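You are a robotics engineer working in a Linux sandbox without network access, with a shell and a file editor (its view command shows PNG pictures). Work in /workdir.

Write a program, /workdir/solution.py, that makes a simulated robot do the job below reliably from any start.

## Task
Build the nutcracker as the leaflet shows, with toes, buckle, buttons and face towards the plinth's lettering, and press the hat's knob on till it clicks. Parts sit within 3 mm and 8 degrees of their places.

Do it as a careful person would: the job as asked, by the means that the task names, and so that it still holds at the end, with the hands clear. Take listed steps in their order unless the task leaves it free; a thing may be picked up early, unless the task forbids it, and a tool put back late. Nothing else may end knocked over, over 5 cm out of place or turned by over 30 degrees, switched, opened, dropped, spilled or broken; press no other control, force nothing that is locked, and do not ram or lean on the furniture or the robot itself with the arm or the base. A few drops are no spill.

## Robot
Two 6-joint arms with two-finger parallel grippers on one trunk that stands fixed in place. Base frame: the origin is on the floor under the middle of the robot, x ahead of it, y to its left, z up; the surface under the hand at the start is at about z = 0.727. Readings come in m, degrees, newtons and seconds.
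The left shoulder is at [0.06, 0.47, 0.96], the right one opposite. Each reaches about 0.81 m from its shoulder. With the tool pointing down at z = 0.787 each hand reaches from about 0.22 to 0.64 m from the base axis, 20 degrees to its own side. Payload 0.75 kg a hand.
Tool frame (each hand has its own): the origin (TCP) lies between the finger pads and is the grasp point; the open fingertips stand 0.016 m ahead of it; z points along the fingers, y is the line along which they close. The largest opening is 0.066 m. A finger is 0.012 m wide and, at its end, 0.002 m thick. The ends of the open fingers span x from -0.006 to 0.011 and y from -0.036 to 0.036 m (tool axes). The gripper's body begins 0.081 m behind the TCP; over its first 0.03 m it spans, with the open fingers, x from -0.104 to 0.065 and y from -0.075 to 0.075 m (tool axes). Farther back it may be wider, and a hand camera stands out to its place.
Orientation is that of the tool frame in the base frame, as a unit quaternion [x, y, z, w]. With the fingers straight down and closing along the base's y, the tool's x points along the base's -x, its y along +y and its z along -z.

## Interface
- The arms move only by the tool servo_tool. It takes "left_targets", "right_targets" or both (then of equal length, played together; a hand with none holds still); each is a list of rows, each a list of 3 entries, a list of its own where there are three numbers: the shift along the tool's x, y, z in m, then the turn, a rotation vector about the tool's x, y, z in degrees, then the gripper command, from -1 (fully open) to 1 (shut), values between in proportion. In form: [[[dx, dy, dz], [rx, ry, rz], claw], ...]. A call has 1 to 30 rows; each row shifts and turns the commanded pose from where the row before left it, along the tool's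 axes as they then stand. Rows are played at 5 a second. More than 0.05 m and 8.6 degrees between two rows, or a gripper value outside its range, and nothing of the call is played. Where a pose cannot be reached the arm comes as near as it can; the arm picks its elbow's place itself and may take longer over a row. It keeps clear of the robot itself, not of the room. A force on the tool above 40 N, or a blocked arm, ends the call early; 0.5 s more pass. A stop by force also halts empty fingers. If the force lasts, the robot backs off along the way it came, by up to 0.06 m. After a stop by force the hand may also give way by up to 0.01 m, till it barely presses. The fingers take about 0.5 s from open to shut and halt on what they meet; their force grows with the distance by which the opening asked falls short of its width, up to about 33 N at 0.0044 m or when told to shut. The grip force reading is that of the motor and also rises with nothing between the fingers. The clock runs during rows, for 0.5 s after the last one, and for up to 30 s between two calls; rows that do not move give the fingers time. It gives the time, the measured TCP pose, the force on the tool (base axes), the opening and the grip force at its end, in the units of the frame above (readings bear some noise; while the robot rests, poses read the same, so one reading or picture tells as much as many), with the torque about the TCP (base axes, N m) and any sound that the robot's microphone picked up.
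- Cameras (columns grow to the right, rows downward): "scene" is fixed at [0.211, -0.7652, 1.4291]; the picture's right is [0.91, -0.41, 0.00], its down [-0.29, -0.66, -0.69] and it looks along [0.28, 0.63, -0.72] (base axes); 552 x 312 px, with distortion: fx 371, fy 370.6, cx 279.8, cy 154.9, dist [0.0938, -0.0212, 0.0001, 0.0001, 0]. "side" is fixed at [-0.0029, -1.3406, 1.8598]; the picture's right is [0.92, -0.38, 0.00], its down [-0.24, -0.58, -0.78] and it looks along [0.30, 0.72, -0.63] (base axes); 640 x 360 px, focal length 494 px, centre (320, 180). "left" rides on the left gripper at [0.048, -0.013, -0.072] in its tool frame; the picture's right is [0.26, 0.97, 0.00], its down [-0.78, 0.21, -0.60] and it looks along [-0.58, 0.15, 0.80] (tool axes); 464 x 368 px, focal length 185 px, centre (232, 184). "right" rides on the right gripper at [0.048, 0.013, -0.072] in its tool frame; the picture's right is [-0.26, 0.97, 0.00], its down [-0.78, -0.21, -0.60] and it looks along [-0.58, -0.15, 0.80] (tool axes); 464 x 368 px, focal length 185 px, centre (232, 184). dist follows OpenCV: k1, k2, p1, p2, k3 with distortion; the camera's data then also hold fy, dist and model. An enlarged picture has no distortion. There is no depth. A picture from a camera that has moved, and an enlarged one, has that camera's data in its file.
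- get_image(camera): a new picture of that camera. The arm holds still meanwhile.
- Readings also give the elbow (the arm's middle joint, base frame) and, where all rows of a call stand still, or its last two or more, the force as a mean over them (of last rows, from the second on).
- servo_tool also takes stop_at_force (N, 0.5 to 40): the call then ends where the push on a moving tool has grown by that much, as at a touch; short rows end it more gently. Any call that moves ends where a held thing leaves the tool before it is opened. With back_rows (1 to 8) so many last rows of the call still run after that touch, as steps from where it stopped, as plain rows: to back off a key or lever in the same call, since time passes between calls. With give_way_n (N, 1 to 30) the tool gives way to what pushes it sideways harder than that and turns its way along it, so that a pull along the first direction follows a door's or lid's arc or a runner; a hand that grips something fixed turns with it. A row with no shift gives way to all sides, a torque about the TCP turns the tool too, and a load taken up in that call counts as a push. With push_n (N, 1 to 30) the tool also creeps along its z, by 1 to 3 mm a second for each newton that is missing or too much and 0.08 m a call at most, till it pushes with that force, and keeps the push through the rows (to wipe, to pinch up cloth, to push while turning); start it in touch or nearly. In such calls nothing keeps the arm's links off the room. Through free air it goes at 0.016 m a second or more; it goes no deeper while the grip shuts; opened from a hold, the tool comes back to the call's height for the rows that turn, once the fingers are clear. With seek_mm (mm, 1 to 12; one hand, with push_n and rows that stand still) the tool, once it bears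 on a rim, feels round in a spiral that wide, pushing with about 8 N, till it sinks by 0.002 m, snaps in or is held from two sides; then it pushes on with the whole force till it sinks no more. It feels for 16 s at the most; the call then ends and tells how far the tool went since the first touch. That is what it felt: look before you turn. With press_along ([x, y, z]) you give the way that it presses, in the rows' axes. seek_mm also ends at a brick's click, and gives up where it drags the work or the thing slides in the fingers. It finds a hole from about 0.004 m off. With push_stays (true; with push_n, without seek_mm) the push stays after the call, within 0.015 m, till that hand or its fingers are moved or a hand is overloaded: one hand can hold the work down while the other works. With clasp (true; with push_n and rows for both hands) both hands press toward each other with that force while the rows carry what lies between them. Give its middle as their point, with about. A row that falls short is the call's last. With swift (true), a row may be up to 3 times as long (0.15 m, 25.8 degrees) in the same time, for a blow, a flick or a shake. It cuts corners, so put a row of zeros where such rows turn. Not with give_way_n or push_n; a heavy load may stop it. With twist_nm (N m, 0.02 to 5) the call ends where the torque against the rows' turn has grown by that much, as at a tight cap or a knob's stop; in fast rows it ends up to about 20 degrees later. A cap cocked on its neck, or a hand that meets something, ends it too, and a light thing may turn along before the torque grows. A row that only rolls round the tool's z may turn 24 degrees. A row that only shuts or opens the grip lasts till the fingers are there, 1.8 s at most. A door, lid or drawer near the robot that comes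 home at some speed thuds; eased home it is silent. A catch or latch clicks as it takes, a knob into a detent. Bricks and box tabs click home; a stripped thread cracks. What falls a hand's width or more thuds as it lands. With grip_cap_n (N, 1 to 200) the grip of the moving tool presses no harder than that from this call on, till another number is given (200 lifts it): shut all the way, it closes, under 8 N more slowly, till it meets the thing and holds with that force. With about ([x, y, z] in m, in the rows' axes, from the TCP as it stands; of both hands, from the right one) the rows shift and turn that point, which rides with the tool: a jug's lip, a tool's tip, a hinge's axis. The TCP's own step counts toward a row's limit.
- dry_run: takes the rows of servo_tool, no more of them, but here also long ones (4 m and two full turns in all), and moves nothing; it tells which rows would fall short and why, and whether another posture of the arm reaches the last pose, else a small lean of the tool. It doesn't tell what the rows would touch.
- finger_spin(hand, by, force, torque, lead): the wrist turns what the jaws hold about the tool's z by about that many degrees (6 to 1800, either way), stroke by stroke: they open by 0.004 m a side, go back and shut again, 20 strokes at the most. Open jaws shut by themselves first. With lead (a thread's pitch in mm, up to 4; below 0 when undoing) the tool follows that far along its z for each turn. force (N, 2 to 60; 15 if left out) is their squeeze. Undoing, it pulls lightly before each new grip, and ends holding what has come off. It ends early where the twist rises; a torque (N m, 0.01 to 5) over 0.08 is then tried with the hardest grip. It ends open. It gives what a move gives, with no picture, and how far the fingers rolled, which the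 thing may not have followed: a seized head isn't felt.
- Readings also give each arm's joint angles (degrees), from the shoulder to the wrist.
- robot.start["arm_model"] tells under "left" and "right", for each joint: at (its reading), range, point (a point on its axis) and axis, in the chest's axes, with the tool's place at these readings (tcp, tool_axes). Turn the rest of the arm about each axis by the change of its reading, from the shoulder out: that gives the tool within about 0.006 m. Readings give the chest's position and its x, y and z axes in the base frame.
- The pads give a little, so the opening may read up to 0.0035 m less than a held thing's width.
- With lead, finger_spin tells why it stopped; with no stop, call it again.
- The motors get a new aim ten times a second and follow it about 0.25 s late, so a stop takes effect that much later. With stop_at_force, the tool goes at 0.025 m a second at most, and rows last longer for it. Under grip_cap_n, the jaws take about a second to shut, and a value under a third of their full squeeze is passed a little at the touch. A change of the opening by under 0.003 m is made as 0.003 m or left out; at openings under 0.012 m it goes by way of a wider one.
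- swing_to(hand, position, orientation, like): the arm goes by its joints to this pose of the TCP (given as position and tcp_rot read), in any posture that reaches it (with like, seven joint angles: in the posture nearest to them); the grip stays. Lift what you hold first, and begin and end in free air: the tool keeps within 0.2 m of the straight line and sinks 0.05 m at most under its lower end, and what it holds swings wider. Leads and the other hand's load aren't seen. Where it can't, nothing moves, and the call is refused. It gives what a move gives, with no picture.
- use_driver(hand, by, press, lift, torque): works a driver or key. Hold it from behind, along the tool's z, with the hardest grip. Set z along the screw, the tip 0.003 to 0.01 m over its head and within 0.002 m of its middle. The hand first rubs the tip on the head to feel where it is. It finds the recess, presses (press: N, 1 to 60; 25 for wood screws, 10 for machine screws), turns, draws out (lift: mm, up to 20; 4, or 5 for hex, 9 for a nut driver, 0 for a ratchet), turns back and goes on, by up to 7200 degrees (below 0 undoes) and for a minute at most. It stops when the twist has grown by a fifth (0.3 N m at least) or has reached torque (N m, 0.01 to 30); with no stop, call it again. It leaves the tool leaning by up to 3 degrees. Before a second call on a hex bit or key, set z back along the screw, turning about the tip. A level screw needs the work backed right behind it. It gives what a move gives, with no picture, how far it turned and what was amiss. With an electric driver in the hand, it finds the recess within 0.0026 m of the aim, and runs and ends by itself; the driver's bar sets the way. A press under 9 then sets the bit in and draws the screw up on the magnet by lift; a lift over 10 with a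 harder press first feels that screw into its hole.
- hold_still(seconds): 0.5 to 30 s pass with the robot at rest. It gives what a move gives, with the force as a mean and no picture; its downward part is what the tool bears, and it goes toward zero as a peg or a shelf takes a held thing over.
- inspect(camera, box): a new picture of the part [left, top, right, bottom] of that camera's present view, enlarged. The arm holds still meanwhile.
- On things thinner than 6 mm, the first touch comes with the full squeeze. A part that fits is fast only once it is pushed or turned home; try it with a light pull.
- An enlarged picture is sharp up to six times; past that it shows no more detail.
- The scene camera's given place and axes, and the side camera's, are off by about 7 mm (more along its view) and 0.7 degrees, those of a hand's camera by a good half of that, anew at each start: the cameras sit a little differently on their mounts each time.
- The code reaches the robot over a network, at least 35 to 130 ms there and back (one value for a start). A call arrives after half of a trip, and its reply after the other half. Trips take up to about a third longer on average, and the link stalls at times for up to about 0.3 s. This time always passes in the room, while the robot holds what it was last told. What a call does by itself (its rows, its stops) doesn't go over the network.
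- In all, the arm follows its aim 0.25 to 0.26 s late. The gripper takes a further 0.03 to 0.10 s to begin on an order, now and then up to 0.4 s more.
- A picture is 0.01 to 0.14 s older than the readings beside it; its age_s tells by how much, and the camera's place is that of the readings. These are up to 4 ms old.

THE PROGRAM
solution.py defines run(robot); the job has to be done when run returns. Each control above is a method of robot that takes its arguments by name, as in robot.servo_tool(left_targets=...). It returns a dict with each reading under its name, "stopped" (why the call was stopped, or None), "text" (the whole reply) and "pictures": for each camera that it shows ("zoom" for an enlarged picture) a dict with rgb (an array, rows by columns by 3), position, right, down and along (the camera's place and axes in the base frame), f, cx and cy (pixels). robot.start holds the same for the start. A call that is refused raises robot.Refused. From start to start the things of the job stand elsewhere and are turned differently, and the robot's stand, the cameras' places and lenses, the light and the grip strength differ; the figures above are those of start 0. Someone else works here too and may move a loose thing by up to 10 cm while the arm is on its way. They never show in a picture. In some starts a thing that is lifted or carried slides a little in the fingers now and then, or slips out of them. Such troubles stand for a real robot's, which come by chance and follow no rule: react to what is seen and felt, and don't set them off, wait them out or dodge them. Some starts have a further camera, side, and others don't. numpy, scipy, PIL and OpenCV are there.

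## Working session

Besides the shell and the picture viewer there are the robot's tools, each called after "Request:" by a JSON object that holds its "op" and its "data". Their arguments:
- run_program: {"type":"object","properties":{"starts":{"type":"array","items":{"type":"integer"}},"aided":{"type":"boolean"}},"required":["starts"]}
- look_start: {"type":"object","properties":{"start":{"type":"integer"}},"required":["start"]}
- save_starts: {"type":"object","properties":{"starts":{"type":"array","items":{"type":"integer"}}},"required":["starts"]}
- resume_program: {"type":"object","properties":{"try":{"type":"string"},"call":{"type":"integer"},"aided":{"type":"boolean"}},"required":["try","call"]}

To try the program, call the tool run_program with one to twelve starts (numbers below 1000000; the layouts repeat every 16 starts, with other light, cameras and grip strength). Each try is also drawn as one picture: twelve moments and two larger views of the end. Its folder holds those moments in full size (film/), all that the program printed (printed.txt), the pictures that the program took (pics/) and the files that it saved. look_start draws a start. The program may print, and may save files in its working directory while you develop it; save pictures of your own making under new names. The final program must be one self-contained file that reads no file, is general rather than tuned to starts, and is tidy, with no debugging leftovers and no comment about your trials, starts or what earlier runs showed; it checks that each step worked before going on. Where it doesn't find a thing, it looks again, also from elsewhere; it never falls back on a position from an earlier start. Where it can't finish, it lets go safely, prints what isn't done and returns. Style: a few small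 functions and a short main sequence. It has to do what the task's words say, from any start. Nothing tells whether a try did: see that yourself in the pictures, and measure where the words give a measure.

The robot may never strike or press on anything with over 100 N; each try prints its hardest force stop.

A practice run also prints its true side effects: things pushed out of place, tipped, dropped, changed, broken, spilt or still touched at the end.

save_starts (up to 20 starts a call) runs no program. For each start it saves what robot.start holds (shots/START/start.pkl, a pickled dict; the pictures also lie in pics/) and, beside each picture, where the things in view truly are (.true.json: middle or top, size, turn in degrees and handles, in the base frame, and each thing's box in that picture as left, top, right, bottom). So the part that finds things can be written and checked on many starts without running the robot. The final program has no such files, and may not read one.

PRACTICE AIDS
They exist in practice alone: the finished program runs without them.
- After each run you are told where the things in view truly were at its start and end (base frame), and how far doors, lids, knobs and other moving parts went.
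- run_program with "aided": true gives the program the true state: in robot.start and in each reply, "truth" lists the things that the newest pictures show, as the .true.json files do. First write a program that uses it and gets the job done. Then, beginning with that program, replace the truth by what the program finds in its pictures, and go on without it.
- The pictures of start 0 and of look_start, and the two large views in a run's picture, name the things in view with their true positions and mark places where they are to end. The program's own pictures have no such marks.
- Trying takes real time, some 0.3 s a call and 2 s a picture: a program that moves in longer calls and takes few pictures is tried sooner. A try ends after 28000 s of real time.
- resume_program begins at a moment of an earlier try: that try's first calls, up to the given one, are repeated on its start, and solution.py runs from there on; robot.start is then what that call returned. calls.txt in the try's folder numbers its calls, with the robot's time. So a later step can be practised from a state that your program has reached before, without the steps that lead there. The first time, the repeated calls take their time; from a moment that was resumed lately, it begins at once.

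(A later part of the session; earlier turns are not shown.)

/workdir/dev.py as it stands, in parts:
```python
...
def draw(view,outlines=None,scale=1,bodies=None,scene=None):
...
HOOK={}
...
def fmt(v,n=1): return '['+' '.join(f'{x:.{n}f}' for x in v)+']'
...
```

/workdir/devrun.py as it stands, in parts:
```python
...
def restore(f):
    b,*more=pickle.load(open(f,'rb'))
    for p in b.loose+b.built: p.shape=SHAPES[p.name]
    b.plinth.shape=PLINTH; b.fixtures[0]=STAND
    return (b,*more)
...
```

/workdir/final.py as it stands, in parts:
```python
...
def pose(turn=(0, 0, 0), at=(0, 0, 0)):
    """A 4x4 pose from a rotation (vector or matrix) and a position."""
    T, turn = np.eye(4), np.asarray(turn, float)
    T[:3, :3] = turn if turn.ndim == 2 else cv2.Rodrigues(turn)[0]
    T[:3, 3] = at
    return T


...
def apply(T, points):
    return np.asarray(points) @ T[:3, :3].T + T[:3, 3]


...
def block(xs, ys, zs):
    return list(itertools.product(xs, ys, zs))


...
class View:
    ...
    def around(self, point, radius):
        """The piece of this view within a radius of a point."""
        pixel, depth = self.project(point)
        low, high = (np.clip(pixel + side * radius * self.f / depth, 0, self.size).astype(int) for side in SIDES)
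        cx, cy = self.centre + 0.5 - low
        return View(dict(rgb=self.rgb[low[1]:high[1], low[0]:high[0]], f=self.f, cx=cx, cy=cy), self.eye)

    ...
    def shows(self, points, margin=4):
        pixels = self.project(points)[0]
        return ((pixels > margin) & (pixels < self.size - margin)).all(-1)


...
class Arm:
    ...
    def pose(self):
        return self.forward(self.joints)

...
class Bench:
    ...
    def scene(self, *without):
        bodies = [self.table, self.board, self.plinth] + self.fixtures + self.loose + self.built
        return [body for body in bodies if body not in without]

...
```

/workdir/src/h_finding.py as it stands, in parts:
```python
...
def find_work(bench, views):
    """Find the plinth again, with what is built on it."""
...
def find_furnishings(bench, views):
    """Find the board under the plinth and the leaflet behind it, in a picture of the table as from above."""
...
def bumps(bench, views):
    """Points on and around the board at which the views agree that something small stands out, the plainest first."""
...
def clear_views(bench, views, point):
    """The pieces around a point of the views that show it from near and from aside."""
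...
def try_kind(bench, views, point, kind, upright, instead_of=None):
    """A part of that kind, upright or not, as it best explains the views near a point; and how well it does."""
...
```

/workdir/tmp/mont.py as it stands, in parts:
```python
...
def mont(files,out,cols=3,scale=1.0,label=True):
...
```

```bash
cd /workdir && cat src/i_handling.py src/j_main.py
```

```text
# ---------------------------------------------------------------- taking and putting down

def see_resting(bench, arm, part, reach):
    """Measure where a part rests before the fingers."""
    views = [bench.shoot(arm).close_up(part.corners)]
    before = part.pose  #DEV
    seen = search(views, part, bench.scene(), [part.pose], grid(reach, MM, (X, Y)), 1.5 * MM, spread(10, 10, 0.5, 1, 1, 5))
    trace('observe', 'resting', views, bench.scene(), [part], [before], [seen])  #DEV
    if seen < STILL_THERE:
        raise Trouble(f'the {part.name} is no longer in its place')


def track(bench, arm, part, views):
    """Measure a part that may have slid and turned between the fingers; rates the fit."""
    tool = arm.pose
    axes = np.kron(np.eye(2), tool[:3, :3])
    poses = list(tool @ spin(Y, np.array([0, -15, 15]) * DEG) @ inv(tool) @ part.pose)
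    poses += list(part.pose @ spin(Z, np.array([-35, -15, 15, 35]) * DEG)) * (part.name in ('boot', 'skirt', 'chest'))
    for step in (MM, 2.5 * MM):
        seen = search(views, part, bench.scene(), poses, grid(12 * step, step, tool[:3, [0, 2]].T), step,
                      axes @ spread(3, 1, 3, 8, 8, 8) @ axes.T, [view.eye for view in views[1:]])
        if seen > SEEN:
            break
    part.pose = part.pose @ likely_turns(views, part, bench.scene())[0]
    arm.in_hand = inv(tool) @ part.pose
    return seen


def clasp(arm, part, grasp):
    """Shut the fingers on a part, which centres it between them."""
    arm.held, arm.in_hand, arm.taken_at = part, inv(arm.pose) @ part.pose, (arm.pose, part.corners[:, 2].min())
    arm.in_hand[1, 3] -= (arm.in_hand @ grasp)[1, 3]
    arm.grip(arm.opening)
    trace('grip', arm.opening - GAP, arm.read('grip_width'), arm.read('grasp_force'))  #DEV


def unclasp(arm):
    arm.held = None
    arm.grip(arm.read('grip_width') + 1.7 * GAP)


def lift_clear(bench, arm):
    """Raise the held part till it is clear of everything, pegs included."""
    start, balls = arm.pose, carried(arm.held.pose, arm.held.shape.balls)
    height = next((h for h in np.arange(0, 0.13, 0.01) if clearance(balls + [0, 0, h, 0], bench.scene(arm.held)) > 15 * MM), 0)
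    arm.slide(raised(start, height + 10 * MM), 10 * MM)


def back_off(arm):
    arm.slide(arm.pose @ pose(at=-BACK * Z))


def take(bench, arm, part, grasp, width):
    arm.opening = min(width + GAP, OPEN)
    bench.travel(bench.other(arm), PARK)
    bench.travel(arm, arm.inverse(part.pose @ grasp @ pose(at=-BACK * Z)))
    see_resting(bench, arm, part, 12 * MM)
    tool = part.pose @ grasp
    arm.slide(tool @ pose(at=-0.8 * BACK * Z))
    arm.slide(tool, 10 * MM)
    see_resting(bench, arm, part, 4 * MM)
    arm.settle(pose(tool[:3, :3], (part.pose @ grasp)[:3, 3]), MM)
    clasp(arm, part, grasp)
    arm.slide(drawn_out(part.name, part.pose) @ arm.pose, 6 * MM)
    lift_clear(bench, arm)


def can_hold(bench, arm, places):
    """Whether the arm can hold its part at each of the poses, with room for the hand."""
    joints = arm.inverse(places @ inv(arm.in_hand))
    hand = arm.balls(joints, arm.opening)[..., :-len(arm.held.shape.balls), :]
    return (slack(joints, 5 * DEG) > -2 * DEG) & (clearance(hand, bench.scene(arm.held)) > -MM)


def put_down(bench, arm, *wanted):
    """Set the held part down as its grip allows: in the wanted pose, in a free place, or where it was taken."""
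    part, places = arm.held, np.array([*wanted, *bench.stands(arm.held)])
    views = [bench.shoot(arm).close_up(part.corners)]
    before = part.pose  #DEV
    seen = track(bench, arm, part, views)
    trace('observe', 'held', views, bench.scene(), [part], [before], [seen])  #DEV
    suited = places[can_hold(bench, arm, places) & can_hold(bench, arm, raised(places, LIFT))]
    tool, ground = (suited[0] @ inv(arm.in_hand), bench.board.pose[2, 3]) if len(suited) else arm.taken_at
    tool = raised(tool, ground - apply(tool @ arm.in_hand, part.shape.corners)[:, 2].min())
    bench.travel(arm, arm.inverse(raised(tool, LIFT)))
    arm.slide(raised(tool, 4 * MM), 10 * MM)
    arm.move(arm.inverse(raised(tool, -2 * MM)), learning=0)
    unclasp(arm)
    back_off(arm)


# ---------------------------------------------------------------- fitting a part

def sight(bench, arm, part, base):
    """Measure a part and what it goes on together, with both cameras; the rest of the work shifts with the latter."""
    shots, before, steady = [bench.shoot(arm), bench.shoot(bench.other(arm))], base.pose, spread(2, 2, 0.7, 0.3, 0.3, 2)
    of_part, of_base = ([shot.close_up(body.corners) for shot in shots] for body in (part, base))
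    was = [part.pose, base.pose]  #DEV
    seen = [search(of_base, base, bench.scene(), [before], grid(12 * MM, MM, (X, Y)), 1.5 * MM, steady, shots[1:]),
            track(bench, arm, part, of_part)]
    priors = {part: (part.pose, spread(2, 3)), base: (base.pose, steady), shots[1]: (shots[1].pose, spread(1, 0.2))}
    fit(of_part + of_base, [part, base], bench.scene(), priors, 1.5 * MM)
    trace('observe', 'sight', of_part + of_base, bench.scene(), [part, base], was, seen[::-1])  #DEV
    found, base.pose = base.pose, before
    if min(seen) < STILL_THERE:
        raise Trouble(f'the {part.name} or the {base.name} is not where it should be')
    bench.shift_work(moved(before, offset(before, found) * [1, 1, 1, 0, 0, base is bench.plinth]) @ inv(before))
    base.pose, arm.in_hand = found, inv(arm.pose) @ part.pose


def over(arm, place, height):
    """The tool pose that holds the part at a height over a place."""
    return place @ pose(at=height * Z) @ inv(arm.in_hand)


def height_over(arm, place):
    return (inv(place) @ arm.held.pose)[2, 3]


def approach(bench, arm, place, heights):
    """Bring the held part to each of the heights over a place, if it lies in the fingers so that it can go there."""
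    turn = norm(offset(arm.held.pose, place)[3:])
    if turn > 35 * DEG or not can_hold(bench, arm, np.array([place, raised(place, heights[-1])])).all():
        raise Trouble(f'the {arm.held.name} has shifted too far in the fingers')
    for height in heights:
        arm.slide(over(arm, place, height), 7 * MM)
        trace('step', 'near', arm, place)  #DEV


def push_home(arm, place):
    """Ease the held part down to its place, stirring it where it sticks."""
    stalls = 0
    while (height := height_over(arm, place)) > 0.5 * MM and stalls < 3:
        arm.move(arm.inverse(over(arm, place, max(height - 6 * MM, -2 * MM))), learning=0)
        trace('step', 'down', arm, place)  #DEV
        if height_over(arm, place) < 1.8 * MM:
            break
        if height_over(arm, place) > height - 2 * MM:
            arm.press(over(arm, place, height_over(arm, place)), 2 + stalls, (1 + stalls) * MM)
            trace('step', 'stir', arm, place)  #DEV
        stalls = stalls + 1 if height_over(arm, place) > height - MM else 0


def press_on(arm):
    """Press the held part down ever harder till it clicks, keeping the figure from leaning."""
    start, aside = arm.pose, np.zeros(3)
    for force in range(2, 28, 2):
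        if arm.heard_click:
            break
        arm.press(start, force, aside=aside)
        aside += 0.7 * offset(arm.pose, start)[:3] * [1, 1, 0]
        trace('press', force, fmt(offset(start, arm.pose)[:3] * 1000), fmt(arm.read('wrist_force')))  #DEV


def thread(bench, arm, base, seat, entry):
    """Bring the held part over its seat, under the other arm's camera, and slide it down."""
    part = arm.held
    bench.travel(arm, arm.inverse(over(arm, base.pose @ seat, entry + HOVER)))
    points = np.vstack([part.corners, apply(base.pose @ seat, part.shape.corners)])
    ahead = [over(arm, base.pose @ seat, height) @ pose(at=-back * Z) for height, back in ((entry / 2, 0), (0, 0), (0, BACK))]
    bench.face(bench.other(arm), [part, base], points, [bench.shoot(arm).frame], ahead=ahead)
    sight(bench, arm, part, base)
    for _ in range(5):
        approach(bench, arm, base.pose @ seat, (entry + 14 * MM, entry + 9 * MM))
        sight(bench, arm, part, base)
        approach(bench, arm, base.pose @ seat, (entry + 5 * MM, entry + 2 * MM))
        push_home(arm, base.pose @ seat)
        if height_over(arm, base.pose @ seat) < entry - 4 * MM:
            return
        arm.slide(over(arm, base.pose @ seat, entry + HOVER))
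    raise Trouble(f'the {part.name} does not go onto the {base.name}')


def mount(bench, arm, base, seat, entry):
    """Fit the held part and let go of it."""
    thread(bench, arm, base, seat, entry)
    if arm.held.name == 'knob':
        press_on(arm)
    arm.relax()
    unclasp(arm)
    back_off(arm)


def sits(bench, arm, part):
    """Whether a part, which that arm's camera faces, is in the place that the leaflet's next step shows."""
    _, base, seat, _ = bench.step
    if norm(offset(base.pose @ seat, part.pose)[:3]) > 10 * MM:
        return False
    bench.face(bench.other(arm), [part, base], part.corners, [bench.shoot(arm).frame])
    sight(bench, arm, part, base)
    miss = inv(base.pose @ seat) @ part.pose
    turn = norm(offset(pose(), miss)[3:]) if part.name in KEYED else norm(miss[:3, 2] - Z)
    trace('SITS', part.name, fmt([*miss[:3, 3] * 1000, turn / DEG]))  #DEV
    if part.name == 'knob':
        return any(arm.heard_click for arm in bench.arms)
    return norm(miss[:3, 3]) < 2.2 * MM and turn < 4.5 * DEG


# ---------------------------------------------------------------- the job

def set_aside(bench, part):
    """Bring a part to a free place on the board."""
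    examine(bench, part)
    arm, grasp, width, place, _ = bench.plan(part)
    take(bench, arm, part, grasp, width)
    put_down(bench, arm, place)


def add_part(bench):
    """Do the leaflet's next step, if need be by way of places on the board where the part is gripped anew."""
    kind, base, seat, entry = bench.step
    parts = [part for part in bench.loose if part.name == kind]
    if not parts:
        raise Trouble(f'no {kind} is to be seen')
    part = min(parts, key=lambda part: norm(part.middle - apply(base.pose @ seat, part.shape.middle)))
    for _ in range(7):
        if sits(bench, examine(bench, part), part):
            break
        arm, grasp, width, place, last = bench.plan(part, base.pose @ seat, entry)
        take(bench, arm, part, grasp, width)
        if last:
            mount(bench, arm, base, inv(base.pose) @ place, entry)
        else:
            put_down(bench, arm, place)
        if kind not in KEYED and sits(bench, arm, part):
            break
    else:
        raise Trouble(f'the {kind} keeps ending up badly')
    bench.loose.remove(part)
    bench.built.append(part)


def clear_hands(bench):
    """Put down whatever is held and take both hands away."""
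    for arm in sorted(bench.arms, key=lambda arm: arm.held is not None):
        if arm.held:
            lift_clear(bench, arm)
            put_down(bench, arm)
        elif clearance(arm.balls(arm.joints, arm.opening), bench.scene()) < 15 * MM:
            back_off(arm)
        bench.travel(arm, PARK)


def recover(bench, repeated):
    """Clear the hands and look over the table again; after repeated trouble, have the last step checked anew."""
    clear_hands(bench)
    survey(bench, bench.tour())
    if repeated and bench.built:
        bench.loose.append(bench.built.pop())


def prepare(bench, views):
    """Find everything, and fetch the parts that lean on the robot's stand before they slide under it."""
    survey(bench, views)
    for part in [part for part in bench.loose if room(part.corners, [STAND]).min() < 8 * MM]:
        set_aside(bench, part)


def build(bench):
    """Work through the leaflet, giving each step up to six tries."""
    troubles, get_ready = collections.Counter(), functools.partial(prepare, bench, calibrate(bench))
    while troubles[len(bench.built)] < 6:
        try:
            get_ready()
            while len(bench.built) < len(STEPS):
                add_part(bench)
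            return
        except Trouble as trouble:
            print(f'Trouble: {trouble}.')
            troubles[len(bench.built)] += 1
            get_ready = functools.partial(recover, bench, troubles[len(bench.built)] > 2)


def run(robot):
    bench = Bench(robot)
    for stage in (build, clear_hands, clear_hands):
        try:
            stage(bench)
        except (Trouble, robot.Refused) as trouble:
            print(f'Stopped: {trouble}.')
    left = [step[0] for step in STEPS[len(bench.built):]]
    print(f'Not fitted: {", ".join(left)}.' if left else 'The nutcracker is built and its knob has clicked.')
```

```bash
cd /workdir && cat tmp/s2.py && cat devrun.py && cat tmp/audit.py && ls runs 2>/dev/null | tail -20; ls
```

```text
"""s2.py [-p kind] RUN.. : replay saved surveys against the truth"""
from devrun import *
A=sys.argv[1:]; show=A[1].split(',') if A[0]=='-p' else []; A=A[2:] if show else A; pics=[]
for d in sorted(sum((glob.glob(f'runs/{a}*') for a in A),[])):
    _,TR=pickle.load(open(d+'/lag.pkl','rb'))
    for f in sorted(glob.glob(d+'/survey*.pkl'),key=lambda f:int(f.split('survey')[1][:-4]))[:int(os.environ.get('N',1))]:
        call=int(f.split('survey')[1][:-4]); b,V=restore(f); F=[]; HOOK['survey']=lambda b,v,found:F.extend(found); HOOK['work']=lambda *a:0; t0=time.process_time(); b.refuted=[]; find_work(b,V); find_furnishings(b,V); find_parts(b,V,[]); R={p:r for r,p in F}
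        tr={}
        for _,c,T in TR:
            if call-130<c<=call:
                for k in SHAPES:
                    x=[t for t in T if t['name'].endswith(k)]
                    if len(x)>=len(tr.get(k,[])): tr[k]=x
        tr=[(k,t) for k in tr for t in tr[k] if min([norm(t['centre']-q.middle) for q in b.built if q.name==k]+[1])>.015]; out=[]
        for k,t in tr:
            m=[p for p in b.loose if p.name==k and norm(p.middle-t['centre'])<.018]
            if not m: out.append(f"MISS:{k}{fmt(t['centre'][:2],2)}best{max([r for r,p in F if p.name==k and norm(p.middle-t['centre'])<.018]+[0]):.2f}")
            elif abs(np.degrees(np.arccos(m[0].pose[2,2]))-t['tilt'])>20: out.append(f'TILT:{k}{R[m[0]]*100:.0f}({np.degrees(np.arccos(m[0].pose[2,2])):.0f}/{t["tilt"]})')
            elif R[m[0]]<.45 or k=='head': out.append(f'{k}{R[m[0]]*100:.0f}')
        false=sorted([(r,p) for r,p in F if all(norm(p.middle-t['centre'])>.035 for k,t in tr)],key=lambda x:-x[0])
        print(d[5:],call,*out,'| false',*[f'{p.name}{r*100:.0f}'+'!'*(p in b.loose) for r,p in false[:3]],f'cpu{time.process_time()-t0:.0f}',flush=True)
        for k in show:
            for x in [p.middle for p in b.loose if p.name==k and R[p]<.55]+[np.array(t['centre']) for kk,t in tr if kk==k and not any(p.name==k and norm(p.middle-t['centre'])<.018 for p in b.loose)]:
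                pics+=[cv2.resize(draw(v,scale=2,bodies=b.loose,scene=b.scene()),(300,300)) for v in clear_views(b,V,np.r_[x[:2],b.board.pose[2,3]+.006])]
if pics: mont(pics[:18],'/workdir/tmp/o.jpg',3 if len(pics)<10 else 6,1 if len(pics)<10 else .75)
import sys; sys.path.insert(0,'/workdir')
import dev
from dev import *
TRUTH=[]
def verdict(things):
    P=[t for t in things if 'plinth' in t['name']][0]; T=pose(Z*P['yaw']*DEG,P['centre'])@pose(at=-.0625*Z); base={'plinth':pose()}; out=[]; ok=True
    for k,on,seat,e in STEPS:
        S=base[on]@pose(at=np.array(seat)*MM); base.setdefault(k,S); m=apply(T@S,SHAPES[k].middle)
        t=min([t for t in things if t['name'].endswith(k)],key=lambda t:norm(t['centre']-m),default=None)
        if t is None: out.append(k+'?'); continue
        d=norm(t['centre']-m)*1000; y=(t['yaw']-P['yaw']+180)%360-180 if k in KEYED else 0; ok&=d<3 and abs(y)<8 and t['tilt']<8
        out.append(f'{k[:2]}{d:.0f}'+f'/{y:+.0f}'*(k in KEYED)+f't{t["tilt"]}'*(t['tilt']>1))
    return ('OK ' if ok else 'FAIL ')+' '.join(out)
class Counted:
    def __init__(s,robot,n=0): s.robot,s.n,s.start,s.Refused,s.pics=robot,n,robot.start,robot.Refused,0
    def servo_tool(s,**k): s.n+=1; return s.robot.servo_tool(**k)
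    def swing_to(s,**k): s.n+=1; return s.robot.swing_to(**k)
    def inspect(s,**k): s.n+=1; s.pics+=1; r=s.robot.inspect(**k); TRUTH.append((NOBS[0]+1,s.n,r.get('truth'))); return r
def save(b,name,*more):
    r=b.arms[0].robot; R=[a.reading for a in b.arms]
    for a in b.arms: a.robot=None; a.reading={k:v for k,v in a.reading.items() if k!='pictures'}
    pickle.dump((b,*more),open(name,'wb'))
    for a,x in zip(b.arms,R): a.robot=r; a.reading=x
def restore(f):
    b,*more=pickle.load(open(f,'rb'))
    for p in b.loose+b.built: p.shape=SHAPES[p.name]
    b.plinth.shape=PLINTH; b.fixtures[0]=STAND
    return (b,*more)
def run(robot):
    out,sys.stdout=sys.stdout,open('log.txt','w')
    R=Counted(robot); t0=time.time(); add0,survey0=dev.add_part,dev.survey
    def add(b):
        save(b,f'state{R.n}.pkl'); print(f'== {len(b.built)} {b.step[0]} call {R.n} pics {R.pics} t {max(a.reading["time"] for a in b.arms):.0f} cpu {time.process_time():.0f} wall {time.time()-t0:.0f}',flush=True)
        if len(b.built)>=STOP[0] and R.pics: raise SystemExit
        HOOK['keep']=lambda n,*m:save(b,n,*m); add0(b)
    def sur(b,views):
        save(b,f'survey{R.n}.pkl',views); NS.append(len(b.built))
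        if len(NS)>6 or NS[1:].count(len(b.built))>2: raise SystemExit
        HOOK['keep']=lambda n,*m:save(b,n,*m); survey0(b,views)
    dev.add_part,dev.survey=add,sur; STOP=[99]; NS=[]
    if robot.start['time']>1:
        f,*stop=open('/workdir/resume.txt').read().split(); b=restore(f)[0]; R.n=int(f.split('state')[-1][:-4]); STOP=[int(x) for x in stop] or STOP
        for a in b.arms: a.robot=R
        dev.Bench,B0=(lambda r:(setattr(dev,'Bench',B0),b)[1]),dev.Bench; dev.calibrate=lambda b:None
        dev.survey=lambda b,v:v and sur(b,v)
        if len(STOP)>1: dev.clear_hands=lambda b:sys.exit()
    try: dev.run(R)
    except SystemExit: pass
    except Exception:
        import traceback; traceback.print_exc(file=out); print('CRASH')
    pickle.dump((LAG,TRUTH),open('lag.pkl','wb'))
    if 'truth' in robot.start: print('VERDICT',verdict(sum((robot.get_image(camera=c)['truth'] for c in ('scene','left','right')),[])))
    print(f'== end call {R.n} pics {R.pics} cpu {time.process_time():.0f} wall {time.time()-t0:.0f} mem {__import__("resource").getrusage(0).ru_maxrss>>10}',flush=True); sys.stdout=out
"""audit.py RUN..: anomalies only"""
import sys,glob,re,numpy as np
V=lambda s:[np.array(x.split(),float) for x in re.findall(r'\[([^\]]*)\]',s)]; N=np.linalg.norm
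for d in sorted(sum((glob.glob(f'/workdir/runs/{a}*') for a in sys.argv[1:]),[])):
    out=[]; step=''; plans=[]; n=dict(settle=0,stir=0,near=0); last=0
    for l in open(d+'/log.txt'):
        w=l.split()
        if w[0]=='==':
            if len(plans)>2: out.append('>'.join(plans))
            if n['stir']>1: out.append(f"{step}:stir{n['stir']}")
            if n['near']>4: out.append(f"{step}:tries{n['near']//4}")
            step=w[2]; plans=[]; n=dict(settle=0,stir=0,near=0)
            if w[1]=='end': out.append('c'+w[3])
        elif w[0]=='plan': plans.append(w[1])
        elif w[0] in n: n[w[0]]+=1; last=V(l)[0]
        elif w[0]=='grip':
            if n['settle']>5: out.append(f'{step}:settle{last}')
            n['settle']=0
            if abs(float(w[1])-float(w[2])-.0015)>.003: out.append(f'{step}:grip{w[1]}/{w[2]}')
        elif w[0]=='SITS':
            v=V(l)[0]
            if N(v[:3])>1.5 or v[3]>3.5: out.append(l.strip())
        elif w[0][:3]=='obs':
            r=[float(x) for x in re.findall(r':(\d\.\d+)',l)]; v=V(l)
            if min(r)<.33 or w[1]!='examine' and any(N(x[:3])>4 or N(x[3:])>6 for x in v): out.append(f"{w[0][3:]}{w[1][0]}:{w[2].split(':')[0]}{'/'.join(f'{x*100:.0f}' for x in r)}({max(N(x[:3]) for x in v):.0f}mm{max(N(x[3:]) for x in v):.0f}d)")
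        elif w[0]=='press' and int(w[1])>16: out.append('press'+w[1])
        elif w[0]=='votes': out.append(l.strip())
        elif w[0]=='VERDICT': out.append('OK' if w[1]=='OK' else l.strip())
        elif w[0] in ('Trouble:','Stopped:','CRASH','REFUSED') or w[0]=='SOUND' and 'snap' not in l: out.append(l.strip())
    print(d[-7:].lstrip('start'),'|',' ; '.join(out))
034_start184
034_start189
034_start190
034_start191
035_start178
035_start193
035_start196
035_start198
035_start199
035_start201
035_start202
035_start203
036_start204
036_start205
036_start206
036_start207
036_start210
036_start211
036_start213
036_start216
P.pkl
P_old.pkl
__pycache__
build.py
dev.py
devrun.py
exp1.py
exp2.py
exp3.py
final.py
gather.py
kin.py
pics
pm.py
py
redo.py
resume.txt
runs
shots
simworld.py
solution.py
src
start0
tmp
truth.pkl
```

```bash
cd /workdir && cat src/c_vision.py src/e_planning.py
```

```text
# ---------------------------------------------------------------- measuring poses in pictures

BY_JOINTS = spread(0.3, 0.06)  # how well a calibrated arm tells where its camera is
TONES = np.array([[0.3, 0.5, 0.2], [1.0, -1.0, 0.0], [0.4, 0.4, -0.8]], np.float32)


def tones(rgb):
    """Lightness, redness and yellowness on a log scale, on which shade changes little but the first."""
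    return np.log(np.asarray(rgb, np.float32) + 40) @ TONES.T


PAINT_TONES = tones(list(PAINTS.values()))
TRUST = np.array([dict(none=0, pale=0.4, wood=0.6, gold=0.6, green=0.6).get(paint, 0.9) for paint in PAINTS])  # glare bleaches some


def sample(image, pixels):
    pixels = np.clip(pixels, -9, 9999).astype(np.float32)
    return cv2.remap(image, pixels, None, cv2.INTER_LINEAR, None, cv2.BORDER_REPLICATE).astype(np.float32)


def join(first, second, axis):
    """Two pictures as one, the brighter dimmed to match the other along their seam."""
    gain = np.median((first.take(-1, axis) + 1.0) / (second.take(0, axis) + 1.0))
    return np.uint8(np.concatenate([first / max(gain, 1), second * min(gain, 1.0)], axis))


def camera_pose(picture):
    axes = np.c_[picture['right'], picture['down'], picture['along']]
    return pose(Rotation.from_matrix(axes).as_matrix(), picture['position'])


class View:
    """A picture, with the camera (eye) that took it."""

    def __init__(self, picture, eye):
        self.rgb, self.eye, self.f = picture['rgb'], eye, picture['f']
        self.centre = np.array([picture['cx'], picture['cy']]) - 0.5
        self.size = np.array(self.rgb.shape[1::-1])
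        self.smooth = cv2.GaussianBlur(np.asarray(self.rgb, np.uint8), (0, 0), 0.7)

    def through(self, eye):
        """This view with another eye."""
        view = copy.copy(self)
        view.eye = eye
        return view

    def around(self, point, radius):
        """The piece of this view within a radius of a point."""
        pixel, depth = self.project(point)
        low, high = (np.clip(pixel + side * radius * self.f / depth, 0, self.size).astype(int) for side in SIDES)
        cx, cy = self.centre + 0.5 - low
        return View(dict(rgb=self.rgb[low[1]:high[1], low[0]:high[0]], f=self.f, cx=cx, cy=cy), self.eye)

    @functools.lru_cache(8)
    def blurred(self, pixels):
        return tones(cv2.GaussianBlur(self.smooth, (0, 0), pixels / 2))

    def project(self, points):
        local = (points - self.eye.pose[:3, 3]) @ self.eye.pose[:3, :3]
        depth = np.maximum(local[..., 2:], 1e-4)
        return self.f * local[..., :2] / depth + self.centre, depth[..., 0]

    def rays(self, pixels):
        return np.c_[(pixels - self.centre) / self.f, np.ones(len(pixels))] @ self.eye.pose[:3, :3].T

    def cast(self, bodies, pixels):
        return cast(bodies + getattr(self.eye, 'blockers', []), self.eye.pose[:3, 3], self.rays(pixels))

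    def shows(self, points, margin=4):
        pixels = self.project(points)[0]
        return ((pixels > margin) & (pixels < self.size - margin)).all(-1)


class Outline:
    """The edges of a body that a view should show, and the steps in colour found across each of them."""

    def __init__(self, view, body, scene, spacing=0.0):
        self.view, self.body, shape = view, body, body.shape
        sight = apply(inv(body.pose), view.eye.pose[:3, 3]) - shape.points
        left, right = (shape.left * sight).sum(1) > 0, (shape.right * sight).sum(1) > 0
        pixels, depth = view.project(apply(body.pose, shape.points))
        inside = ((pixels > 3) & (pixels < view.size - 4)).all(1)
        index = np.flatnonzero(inside & ((left != right) | (shape.sharp & left)))
        self.scale = view.f / depth[index].mean() if len(index) else 0
        index = index[np.unique((pixels[index] // max(2, spacing * self.scale)) @ [1, 1000], return_index=True)[1]]
        pixels, depth = pixels[index], depth[index]
        along = unit(view.project(apply(body.pose, shape.points[index] + 1e-4 * shape.tangents[index]))[0] - pixels)
        across = along[:, ::-1] * [1, -1]
        sides = view.cast(scene, np.vstack([pixels - 0.4 * across, pixels + 0.4 * across]))
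        near, paint, _ = (side.reshape(2, -1) for side in sides)
        seen = near.min(0) * (depth * (1 - 1 / view.f) - 0.1 * MM) < 1
        self.index, self.along, self.across, self.paint = index[seen], along[seen], across[seen], paint[:, seen]
        self.points = shape.points[self.index]
        self.plainness = np.clip(norm(PAINT_TONES[self.paint[1]] - PAINT_TONES[self.paint[0]], axis=1) / 0.3, 0.15, 1)

    def search(self, reach):
        """Rate every place within reach (pixels) across each edge point as the place of that edge."""
        self.start = self.view.project(apply(self.body.pose, self.points))[0]
        steps = np.arange(-reach - 2, reach + 3)
        line = self.start[:, None] + steps[:, None] * self.across[:, None]
        colours = sum(sample(self.view.smooth, line + k * self.along[:, None]) for k in (-1.2, 0, 1.2)) / 3
        strength = norm(colours[:, 2:] - colours[:, :-2], axis=2)
        before, here, after = strength[:, :-2], strength[:, 1:-1], strength[:, 2:]
        self.places = steps[2:-2] + np.clip(0.5 * (after - before) / (np.abs(2 * here - before - after) + 1e-6), -1, 1)
        tone = tones(colours)
        self.merit = ((here >= before) & (here > after)) * self.rate(tone[:, 4:] - tone[:, :-4])

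    def rate(self, change):
        """How well steps in tone across the edge points suit the paints on their two sides, from 0 to 1."""
        wanted = PAINT_TONES[self.paint[1]] - PAINT_TONES[self.paint[0]]
        wanted[:, 0] *= np.where((np.abs(wanted[:, 0]) > 0.6) | (self.paint == PAINT['black']).any(0), 0.6, 0.1)
        agreement = (change @ wanted[..., None])[..., 0] / (norm(wanted, axis=1)[:, None] ** 2 + 0.01)
        trust = np.minimum(norm(wanted, axis=1) / 0.2, TRUST[self.paint].min(0))[:, None]
        contrast = change ** 2 @ np.ones(3, np.float32)
        return contrast / (contrast + 0.08 ** 2) * (1 - trust + trust * np.clip(3 * agreement, 0, 1))

    def score(self, world, blur):
        """How well the edges suit the picture, blurred by that length, at each of many placings (point, placing)."""
        step, pixels = max(1, round(blur * self.scale)), self.view.project(world)[0]
        sides = [sample(self.view.blurred(step), pixels + k * step * self.across[:, None]) for k in (-1, 1)]
        return self.rate(0.4 * (sides[1] - sides[0])).sum(0)

    def match(self, width):
        """For each point at the present poses: how many pixels off its best edge lies, and how good that is."""
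        pixels = self.view.project(apply(self.body.pose, self.points))[0]
        misses = self.places - ((pixels - self.start) * self.across).sum(1)[:, None]
        rating = self.merit * np.exp(-0.5 * (misses / width) ** 2)
        best = np.arange(len(pixels)), rating.argmax(1)
        return misses[best], rating[best]

    def slopes(self):
        """How the points move across their edges with a step of the body, and with one of the eye."""
        T, eye, world = self.body.pose, self.view.eye.pose, apply(self.body.pose, self.points)
        pixels, depth = self.view.project(world)
        shift = np.c_[self.view.f * self.across, -((pixels - self.view.centre) * self.across).sum(1)] / depth[:, None]
        shift = shift @ eye[:3, :3].T
        turn = np.cross(world - T[:3, 3], shift)
        rounded = np.abs(turn @ T[:3, 2]) < 0.17 * norm(self.points[:, :2], axis=1) * norm(shift, axis=1)
        turn -= np.outer(turn @ T[:3, 2] * rounded, T[:3, 2])
        return np.c_[shift, turn], -np.c_[shift, np.cross(world - eye[:3, 3], shift)]

    def information(self):
        """The weight matrix that these edges promise for the body's pose."""
        slopes = self.slopes()[0]
        return (slopes.T * 5 * self.plainness) @ slopes


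def solve(outlines, priors, widths):
    """Move the bodies and eyes in priors ({body: (pose, weight matrix)}) till the outlines fit; gives the covariance."""
    slot = {body: slice(6 * i, 6 * i + 6) for i, body in enumerate(priors)}
    for width in widths:
        H, g = np.zeros((6 * len(slot),) * 2), np.zeros(6 * len(slot))
        for body, (T, weight) in priors.items():
            H[slot[body], slot[body]], g[slot[body]] = weight, weight @ offset(body.pose, T)
        for outline in outlines:
            pixels = max(0.8, width * outline.scale)
            miss, weight = outline.match(pixels)
            J = np.zeros((len(miss), len(g)))
            for body, slopes in zip((outline.body, outline.view.eye), outline.slopes()):
                if body in slot:
                    J[:, slot[body]] = slopes
            weighted = J.T * weight / pixels ** 2
            H, g = H + weighted @ J, g + weighted @ miss
        step = np.linalg.solve(H, g)
        for body in priors:
            body.pose = moved(body.pose, step[slot[body]])
    return inv(H)


def outlines_of(views, bodies, scene, reach):
    outlines = [Outline(view, body, scene) for view in views for body in bodies]
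    outlines = [outline for outline in outlines if len(outline.points) > 3]
    for outline in outlines:
        outline.search(int(np.clip(2 * reach * outline.scale, 3, 60)))
    return outlines


def grid(reach, step, axes=(X, Y, Z)):
    """Shifts along the axes, one step apart, out to reach."""
    line = np.arange(-round(reach / step), round(reach / step) + 1) * step
    shifts = np.array(list(itertools.product(line, repeat=len(axes)))) @ np.array(axes)
    return shifts[norm(shifts, axis=1) < 1.05 * reach]


def sweep(views, bodies, scene, shifts, blur):
    """Of the given shifts of the bodies, distinct ones that suit the views, the best first, each with its score."""
    total, count = -norm(shifts, axis=1), 10
    for outline in (Outline(view, body, scene, 2 * blur) for view in views for body in bodies):
        if len(outline.points):
            total += outline.score(apply(outline.body.pose, outline.points)[:, None] + shifts, blur)
            count += len(outline.points)
    while len(shifts):
        yield shifts[total.argmax()], total.max() / count
        distinct = norm(shifts - shifts[total.argmax()], axis=1) > 3 * blur
        shifts, total = shifts[distinct], total[distinct]


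def fit(views, bodies, scene, priors, reach):
    """Fit the bodies' edges to the views, from poses that are off by up to about reach."""
    while True:
        outlines = outlines_of(views, bodies, scene, reach)
        covariance = solve(outlines, priors, reach * np.geomspace(1, 0.25, 6))
        if reach < 0.6 * MM:
            return outlines, covariance
        reach /= 3


def support(outlines, body):
    """The share of a body's edges that the pictures bear out."""
    its = [outline for outline in outlines if outline.body is body]
    return sum(each.match(1.0)[1] @ each.plainness for each in its) / (sum(each.plainness.sum() for each in its) + 8)


def likeness(views, body, scene):
    """How well the colours within a body's outline suit its paints, from 0 to 1."""
    ratings = [0]
    for view in views:
        corners = np.clip(view.project(body.corners)[0], 0, view.size - 1)
        pixels = np.dstack(np.meshgrid(*np.linspace(corners.min(0), corners.max(0), 24).T)).reshape(-1, 2)
        _, paint, which = view.cast(scene, pixels)
        wanted = PAINT_TONES[paint]
        leeway = [0.65, 0.09, 0.09] + np.outer(norm(wanted[:, 1:], axis=1), [0, 0.3, 0.3])
        colours = sample(view.smooth, pixels[None])[0]
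        off, grey = tones(colours) - wanted, paint == PAINT['grey']
        if grey.sum() > 20:  # the board around the body shows the tint of the light
            off -= np.clip(np.median(off[grey], 0), -0.15, 0.15) * [0, 0.8, 0.8]
        alike, glare = np.exp(-0.5 * norm(off / leeway, axis=1) ** 2), colours[:, 0] > 230
        ratings += list(np.maximum(alike, 0.5 * glare)[which == scene.index(body)])
    return np.mean(ratings)


def best_first(rated):
    return sorted(rated, key=lambda entry: -entry[0])


def search(views, body, scene, poses, shifts, blur, weight, eyes=()):
    """Fit a body, and the given eyes for the while, from the best of some poses swept over the shifts; rates the fit."""
    swept, fitted, eyes = [], [], {eye: (eye.pose, BY_JOINTS) for eye in eyes}
    for body.pose in poses:
        for credit, (shift, score) in zip((1, 0.9, 0.9), sweep(views, [body], scene, shifts, blur)):
            swept.append((score, credit, pose(at=shift) @ body.pose))
    firsts, runners_up = ([entry for entry in best_first(swept) if entry[1] == credit] for credit in (1, 0.9))
    for _, credit, body.pose in [(0, 1, poses[0])] + firsts[:4] + runners_up[:2]:
        outlines, _ = fit(views, [body], scene, {body: (body.pose, weight), **eyes}, 2 * blur)
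        edges = sum(outline.plainness.sum() for outline in outlines)
        fitted.append((credit * support(outlines, body) * likeness(views, body, scene) ** 0.5, edges, body.pose))
        for eye in eyes:
            eye.pose = eyes[eye][0]
    par = max(rating for rating, *_ in fitted) / 2
    merit, best, body.pose = best_first(((rating - par) * edges, rating, T) for rating, edges, T in fitted)[0]
    body.rivals = [T for rating, edges, T in fitted
                   if (rating - par) * edges > 0.88 * merit and norm(offset(body.pose, T)[3:]) > 12 * DEG]
    trace('search', body, fitted)  #DEV
    return best


# ---------------------------------------------------------------- planning

PARK = np.array([0, -35, 100, 0, 95, 0]) * DEG
TOUR = np.array([[5, -20, 125, 15, 35, 155], [-5, 15, 80, 10, 115, -5], [20, 10, 80, -15, 100, -80],
                 [55, 25, 65, -20, 60, -140], [45, -10, 120, -35, 40, -130]]) * DEG
RAISES = np.array([[0, s, e, 0, 0, 0] for s, e in ((0, 0), (-7, 0), (-20, 0), (-15, 22), (-35, 20), (-55, 45))]) * DEG
TURNS = spin(Z, np.arange(0, 360, 10) * DEG)
BACK, LIFT, HOVER, GAP = 50 * MM, 40 * MM, 20 * MM, 10 * MM
RANDOM = np.random.default_rng(0)


def slack(joints, stretch=0.0):
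    """How far the joints are from their nearest limit, if the elbow may stretch so much farther than it should."""
    return np.minimum(joints - LOW + [0, 0, stretch, 0, 0, 0], HIGH - joints).min(-1)


def route(arm, goal, obstacles):
    """Joint angles to pass through on a short way to the goal that keeps well clear of the obstacles."""
    start = arm.joints
    least = min(0, *clearance(arm.balls(np.array([start, goal]), arm.opening), obstacles)) - MM
    above = [*(start + RAISES[1:]), *(goal + RAISES[1:]), PARK]
    strays = [end + RANDOM.normal(0, 15 * DEG, 6) for end in (start, goal) for _ in range(7)]
    for stops, margin in (([], 25 * MM), (above, least), (above + strays, least)):
        nodes = np.array([start, goal] + [np.clip(stop, LOW, HIGH) for stop in stops])
        pairs = np.triu_indices(len(nodes), 1)
        balls = arm.balls(np.linspace(nodes[pairs[0]], nodes[pairs[1]], 30), arm.opening)
        steps = norm(np.gradient(balls[..., ::9, :3], axis=0), axis=-1).max(-1)
        gaps = clearance(balls, obstacles, 45 * MM)
        costs, narrowest = np.zeros((2, len(nodes), len(nodes)))
        costs[pairs] = 0.1 + (steps * (1 + 300 * np.exp((steps / 2 - gaps) / (5 * MM)))).sum(0)
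        narrowest[pairs] = narrowest[pairs[::-1]] = gaps.min(0)
        following, path = dijkstra(costs, False, 1, True)[1], [0]
        while path[-1] != 1:
            path.append(following[path[-1]])
        if narrowest[path[:-1], path[1:]].min() > margin:
            return nodes[path[1:]]
    raise Trouble(f'no free way for the {arm.side} arm')


def viewpoints(arm, points, distances, obstacles):
    """Postures from which the arm's camera has all the points in its frame."""
    tools = np.tile(np.eye(4), (8000, 1, 1))
    tools[:, :3, :3] = Rotation.random(len(tools), RANDOM).as_matrix()
    in_tool = arm.mount[:3, 3] + RANDOM.uniform(*distances, (len(tools), 1)) * [-0.32, 0, 0.95]
    tools[:, :3, 3] = (points.min(0) + points.max(0)) / 2 - (tools[:, :3, :3] @ in_tool[..., None])[..., 0]
    joints = arm.inverse(tools)
    joints = joints[(slack(joints) > 0) & (joints[:, 2] > 35 * DEG) & (np.abs(joints[:, 3]) < 110 * DEG)]
    joints = joints[clearance(arm.balls(joints, arm.opening), obstacles, 40 * MM) > 35 * MM]
    return [q for q in joints[:200] if arm.preview(q).shows(points, 15).all()]


def close_viewpoints(arm, points, obstacles):
    postures = viewpoints(arm, points, (0.14, 0.3), obstacles)
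    return (postures if len(postures) > 20 else postures + viewpoints(arm, points, (0.3, 0.45), obstacles))[:70]


def grasps_at(kind, height, wide, narrow):
    """Tool poses round one waist of a part, their jaw widths and their costs."""
    depths = {8 * MM: 0, 3.5 * MM: 0.6, 3 * MM - narrow / 3: 16}  # how far the fingertips pass the axis, and its cost
    leans = [spin(Y, np.pi - lean * DEG) for lean in range(0, 151, 10)]
    hands = [spin(Z, roll) @ pose(at=(-3.7 * MM, 0, depth - 16 * MM)) for roll in (0, np.pi) for depth in depths]
    length = SHAPES[kind].corners[:, 2].max()
    holds = [raised(lean, height) for lean in leans] + [raised(spin(X, np.pi / 2), length / 2)]
    poses = TURNS[:, None] @ np.array([hold @ hand for hold in holds for hand in hands])
    across, along, endwise = np.moveaxis(np.abs(poses[..., :3, 1]), -1, 0)
    widths = 2 * np.hypot(wide * across, narrow * along) + length * endwise
    costs = (np.resize(list(depths.values()), poses.shape[1]) + 0.25 * np.arccos(-poses[..., 2, 2]) ** 2 + 3 * endwise
             + (wide > narrow) * (20 * along ** 2 * across + 1.5) * across)
    part = [Body(SHAPES[kind], pose())]
    closed = clearance(carried(poses, finger_balls(widths)), part, 0.0) > -1.5 * MM
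    entering = np.min([clearance(carried(poses @ pose(at=-Z * BACK * k), finger_balls(widths + GAP)), part, 6 * MM)
                       for k in np.linspace(0.15, 1, 6)], 0)
    costs += 4 * np.exp(1 - entering / MM) + 3 * ~(np.roll(closed, 1, 0) & np.roll(closed, -1, 0))
    return poses, widths, np.where(closed & (entering > MM) & (widths < OPEN - 6 * MM), costs, np.inf)


@functools.cache
def grasps(kind):
    """Tool poses in a part's frame (by turn about its axis and by style), their jaw widths and their costs."""
    poses, widths, costs = zip(*[grasps_at(kind, *np.array(waist) * MM) for waist in WAISTS[kind]])
    return np.hstack(poses), np.hstack(widths), np.hstack([cost + 3 * rank for rank, cost in enumerate(costs)])


def drawn_out(kind, T):
    """The shift that brings a part at the pose T out from under the edge of the robot's stand."""
    return pose(at=X * max(0, 0.19 - apply(T, SHAPES[kind].corners)[:, 0].min()))


def grasp_costs(arm, kind, T, lift, obstacles):
    """What it costs the arm to take or leave a part at the pose T with each of its grasps."""
    (poses, widths, own), shares = grasps(kind), (0, 0.15, 0.35, 0.6, 1)
    joints = arm.inverse(np.array([T @ poses @ pose(at=-Z * BACK * k) for k in shares]
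                                  + [drawn_out(kind, T) @ raised(T, lift * k) @ poses for k in shares]))
    usable = np.isfinite(own) & (slack(joints).min(0) > 0) & (np.ptp(joints, axis=0).max(-1) < 70 * DEG)
    openings = [np.minimum(widths + GAP, OPEN)] * 5 + [widths] * 5
    usable[usable] = clearance(arm.balls(joints[0, usable], widths[usable]), obstacles, 2 * MM) > MM
    gaps = np.min([clearance(arm.balls(q[usable], opening[usable]), obstacles, 12 * MM) for q, opening in zip(joints, openings)], 0)
    costs = np.full(own.shape, np.inf)
    strain = 2 * np.exp(-slack(joints[:, usable], -5 * DEG).min(0) / (8 * DEG))
    costs[usable] = np.where(gaps > MM, (5 * MM / gaps) ** 2 + strain, np.inf)
    return costs + own / 2


def stations(arms, kind, T, any_turn, lift, obstacles):
    """The pose T, or all its turns about the part's axis, each with its costs by arm and grasp."""
    costs = np.array([grasp_costs(arm, kind, T, lift, obstacles) for arm in arms])
    return [(T @ turn, np.roll(costs, -k, 1)) for k, turn in enumerate(TURNS if any_turn else TURNS[:1])]


def cheapest_carry(start, goals, rests):
    """Of the ways from the costs start to a goal, by way of up to two rests: the cost and the first carry."""
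    places = goals + rests
    costs = np.array([costs.ravel() for _, costs in places], np.float32)
    onward = np.r_[np.zeros(len(goals)), np.full(len(rests), np.inf)].astype(np.float32)
    for _ in range(2):
        onward[len(goals):] = 2 + (costs[len(goals):] + (costs + onward[:, None]).min(0)).min(1)
    total = costs + onward[:, None] + start.ravel().astype(np.float32)
    place, choice = np.unravel_index(total.argmin(), total.shape)
    return total[place, choice], np.unravel_index(choice, start.shape), places[place][0], place < len(goals)
```

```bash
cd /workdir && ls runs/036_start210/survey* && cat > tmp/m1.py <<'E'
from devrun import *
f=sys.argv[1]; x=np.array(eval(sys.argv[2])); kind=sys.argv[3]
b,V=restore(f); HOOK['work']=lambda *a:0; S=[]; HOOK['bump']=lambda s:S.append(s); b.refuted=[]
find_work(b,V); find_furnishings(b,V); b.loose=[]
P=bumps(b,V); d=norm(P[:,:2]-x,axis=1); print(len(P),d.argmin(),d.min())
pts=np.array(block(range(-520, 521, 4), range(-240, 301, 4), (6,))).reshape(261, -1, 3) * MM; pts=apply(b.board.pose,pts); m=norm(pts[...,:2]-x,axis=2)<.02; print(S[0][m].max(), S[0].max())
p=np.r_[x,b.board.pose[2,3]+.006]
C=clear_views(b,V,p)
for up in (True,False):
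    r,part=try_kind(b,C,p,kind,up); print(r,fmt(part.middle,3))
    if up: q=part
pics=[cv2.resize(v.around(p,.11).rgb,(300,300)) for v in V if v.shows(p)]
pics+=[cv2.resize(draw(v,scale=2,bodies=[q],scene=b.scene()+[q]),(300,300)) for v in C]
pics+=[cv2.resize(np.dstack([np.uint8(np.clip(S[0]*80,0,255))]*3),(300,300))]
mont(pics,'/workdir/tmp/o.jpg',4,1)
E
./py tmp/m1.py $(ls runs/036_start210/survey* | sort -V | head -1) 0.358,0.208 leg
```

```text
runs/036_start210/survey116.pkl
runs/036_start210/survey451.pkl
45 12 0.011795107683875374
3.3072828816848427 4.228194963903173
0.3673934960773667 [0.363 0.207 0.756]
0.22813037702148733 [0.354 0.210 0.748]
```

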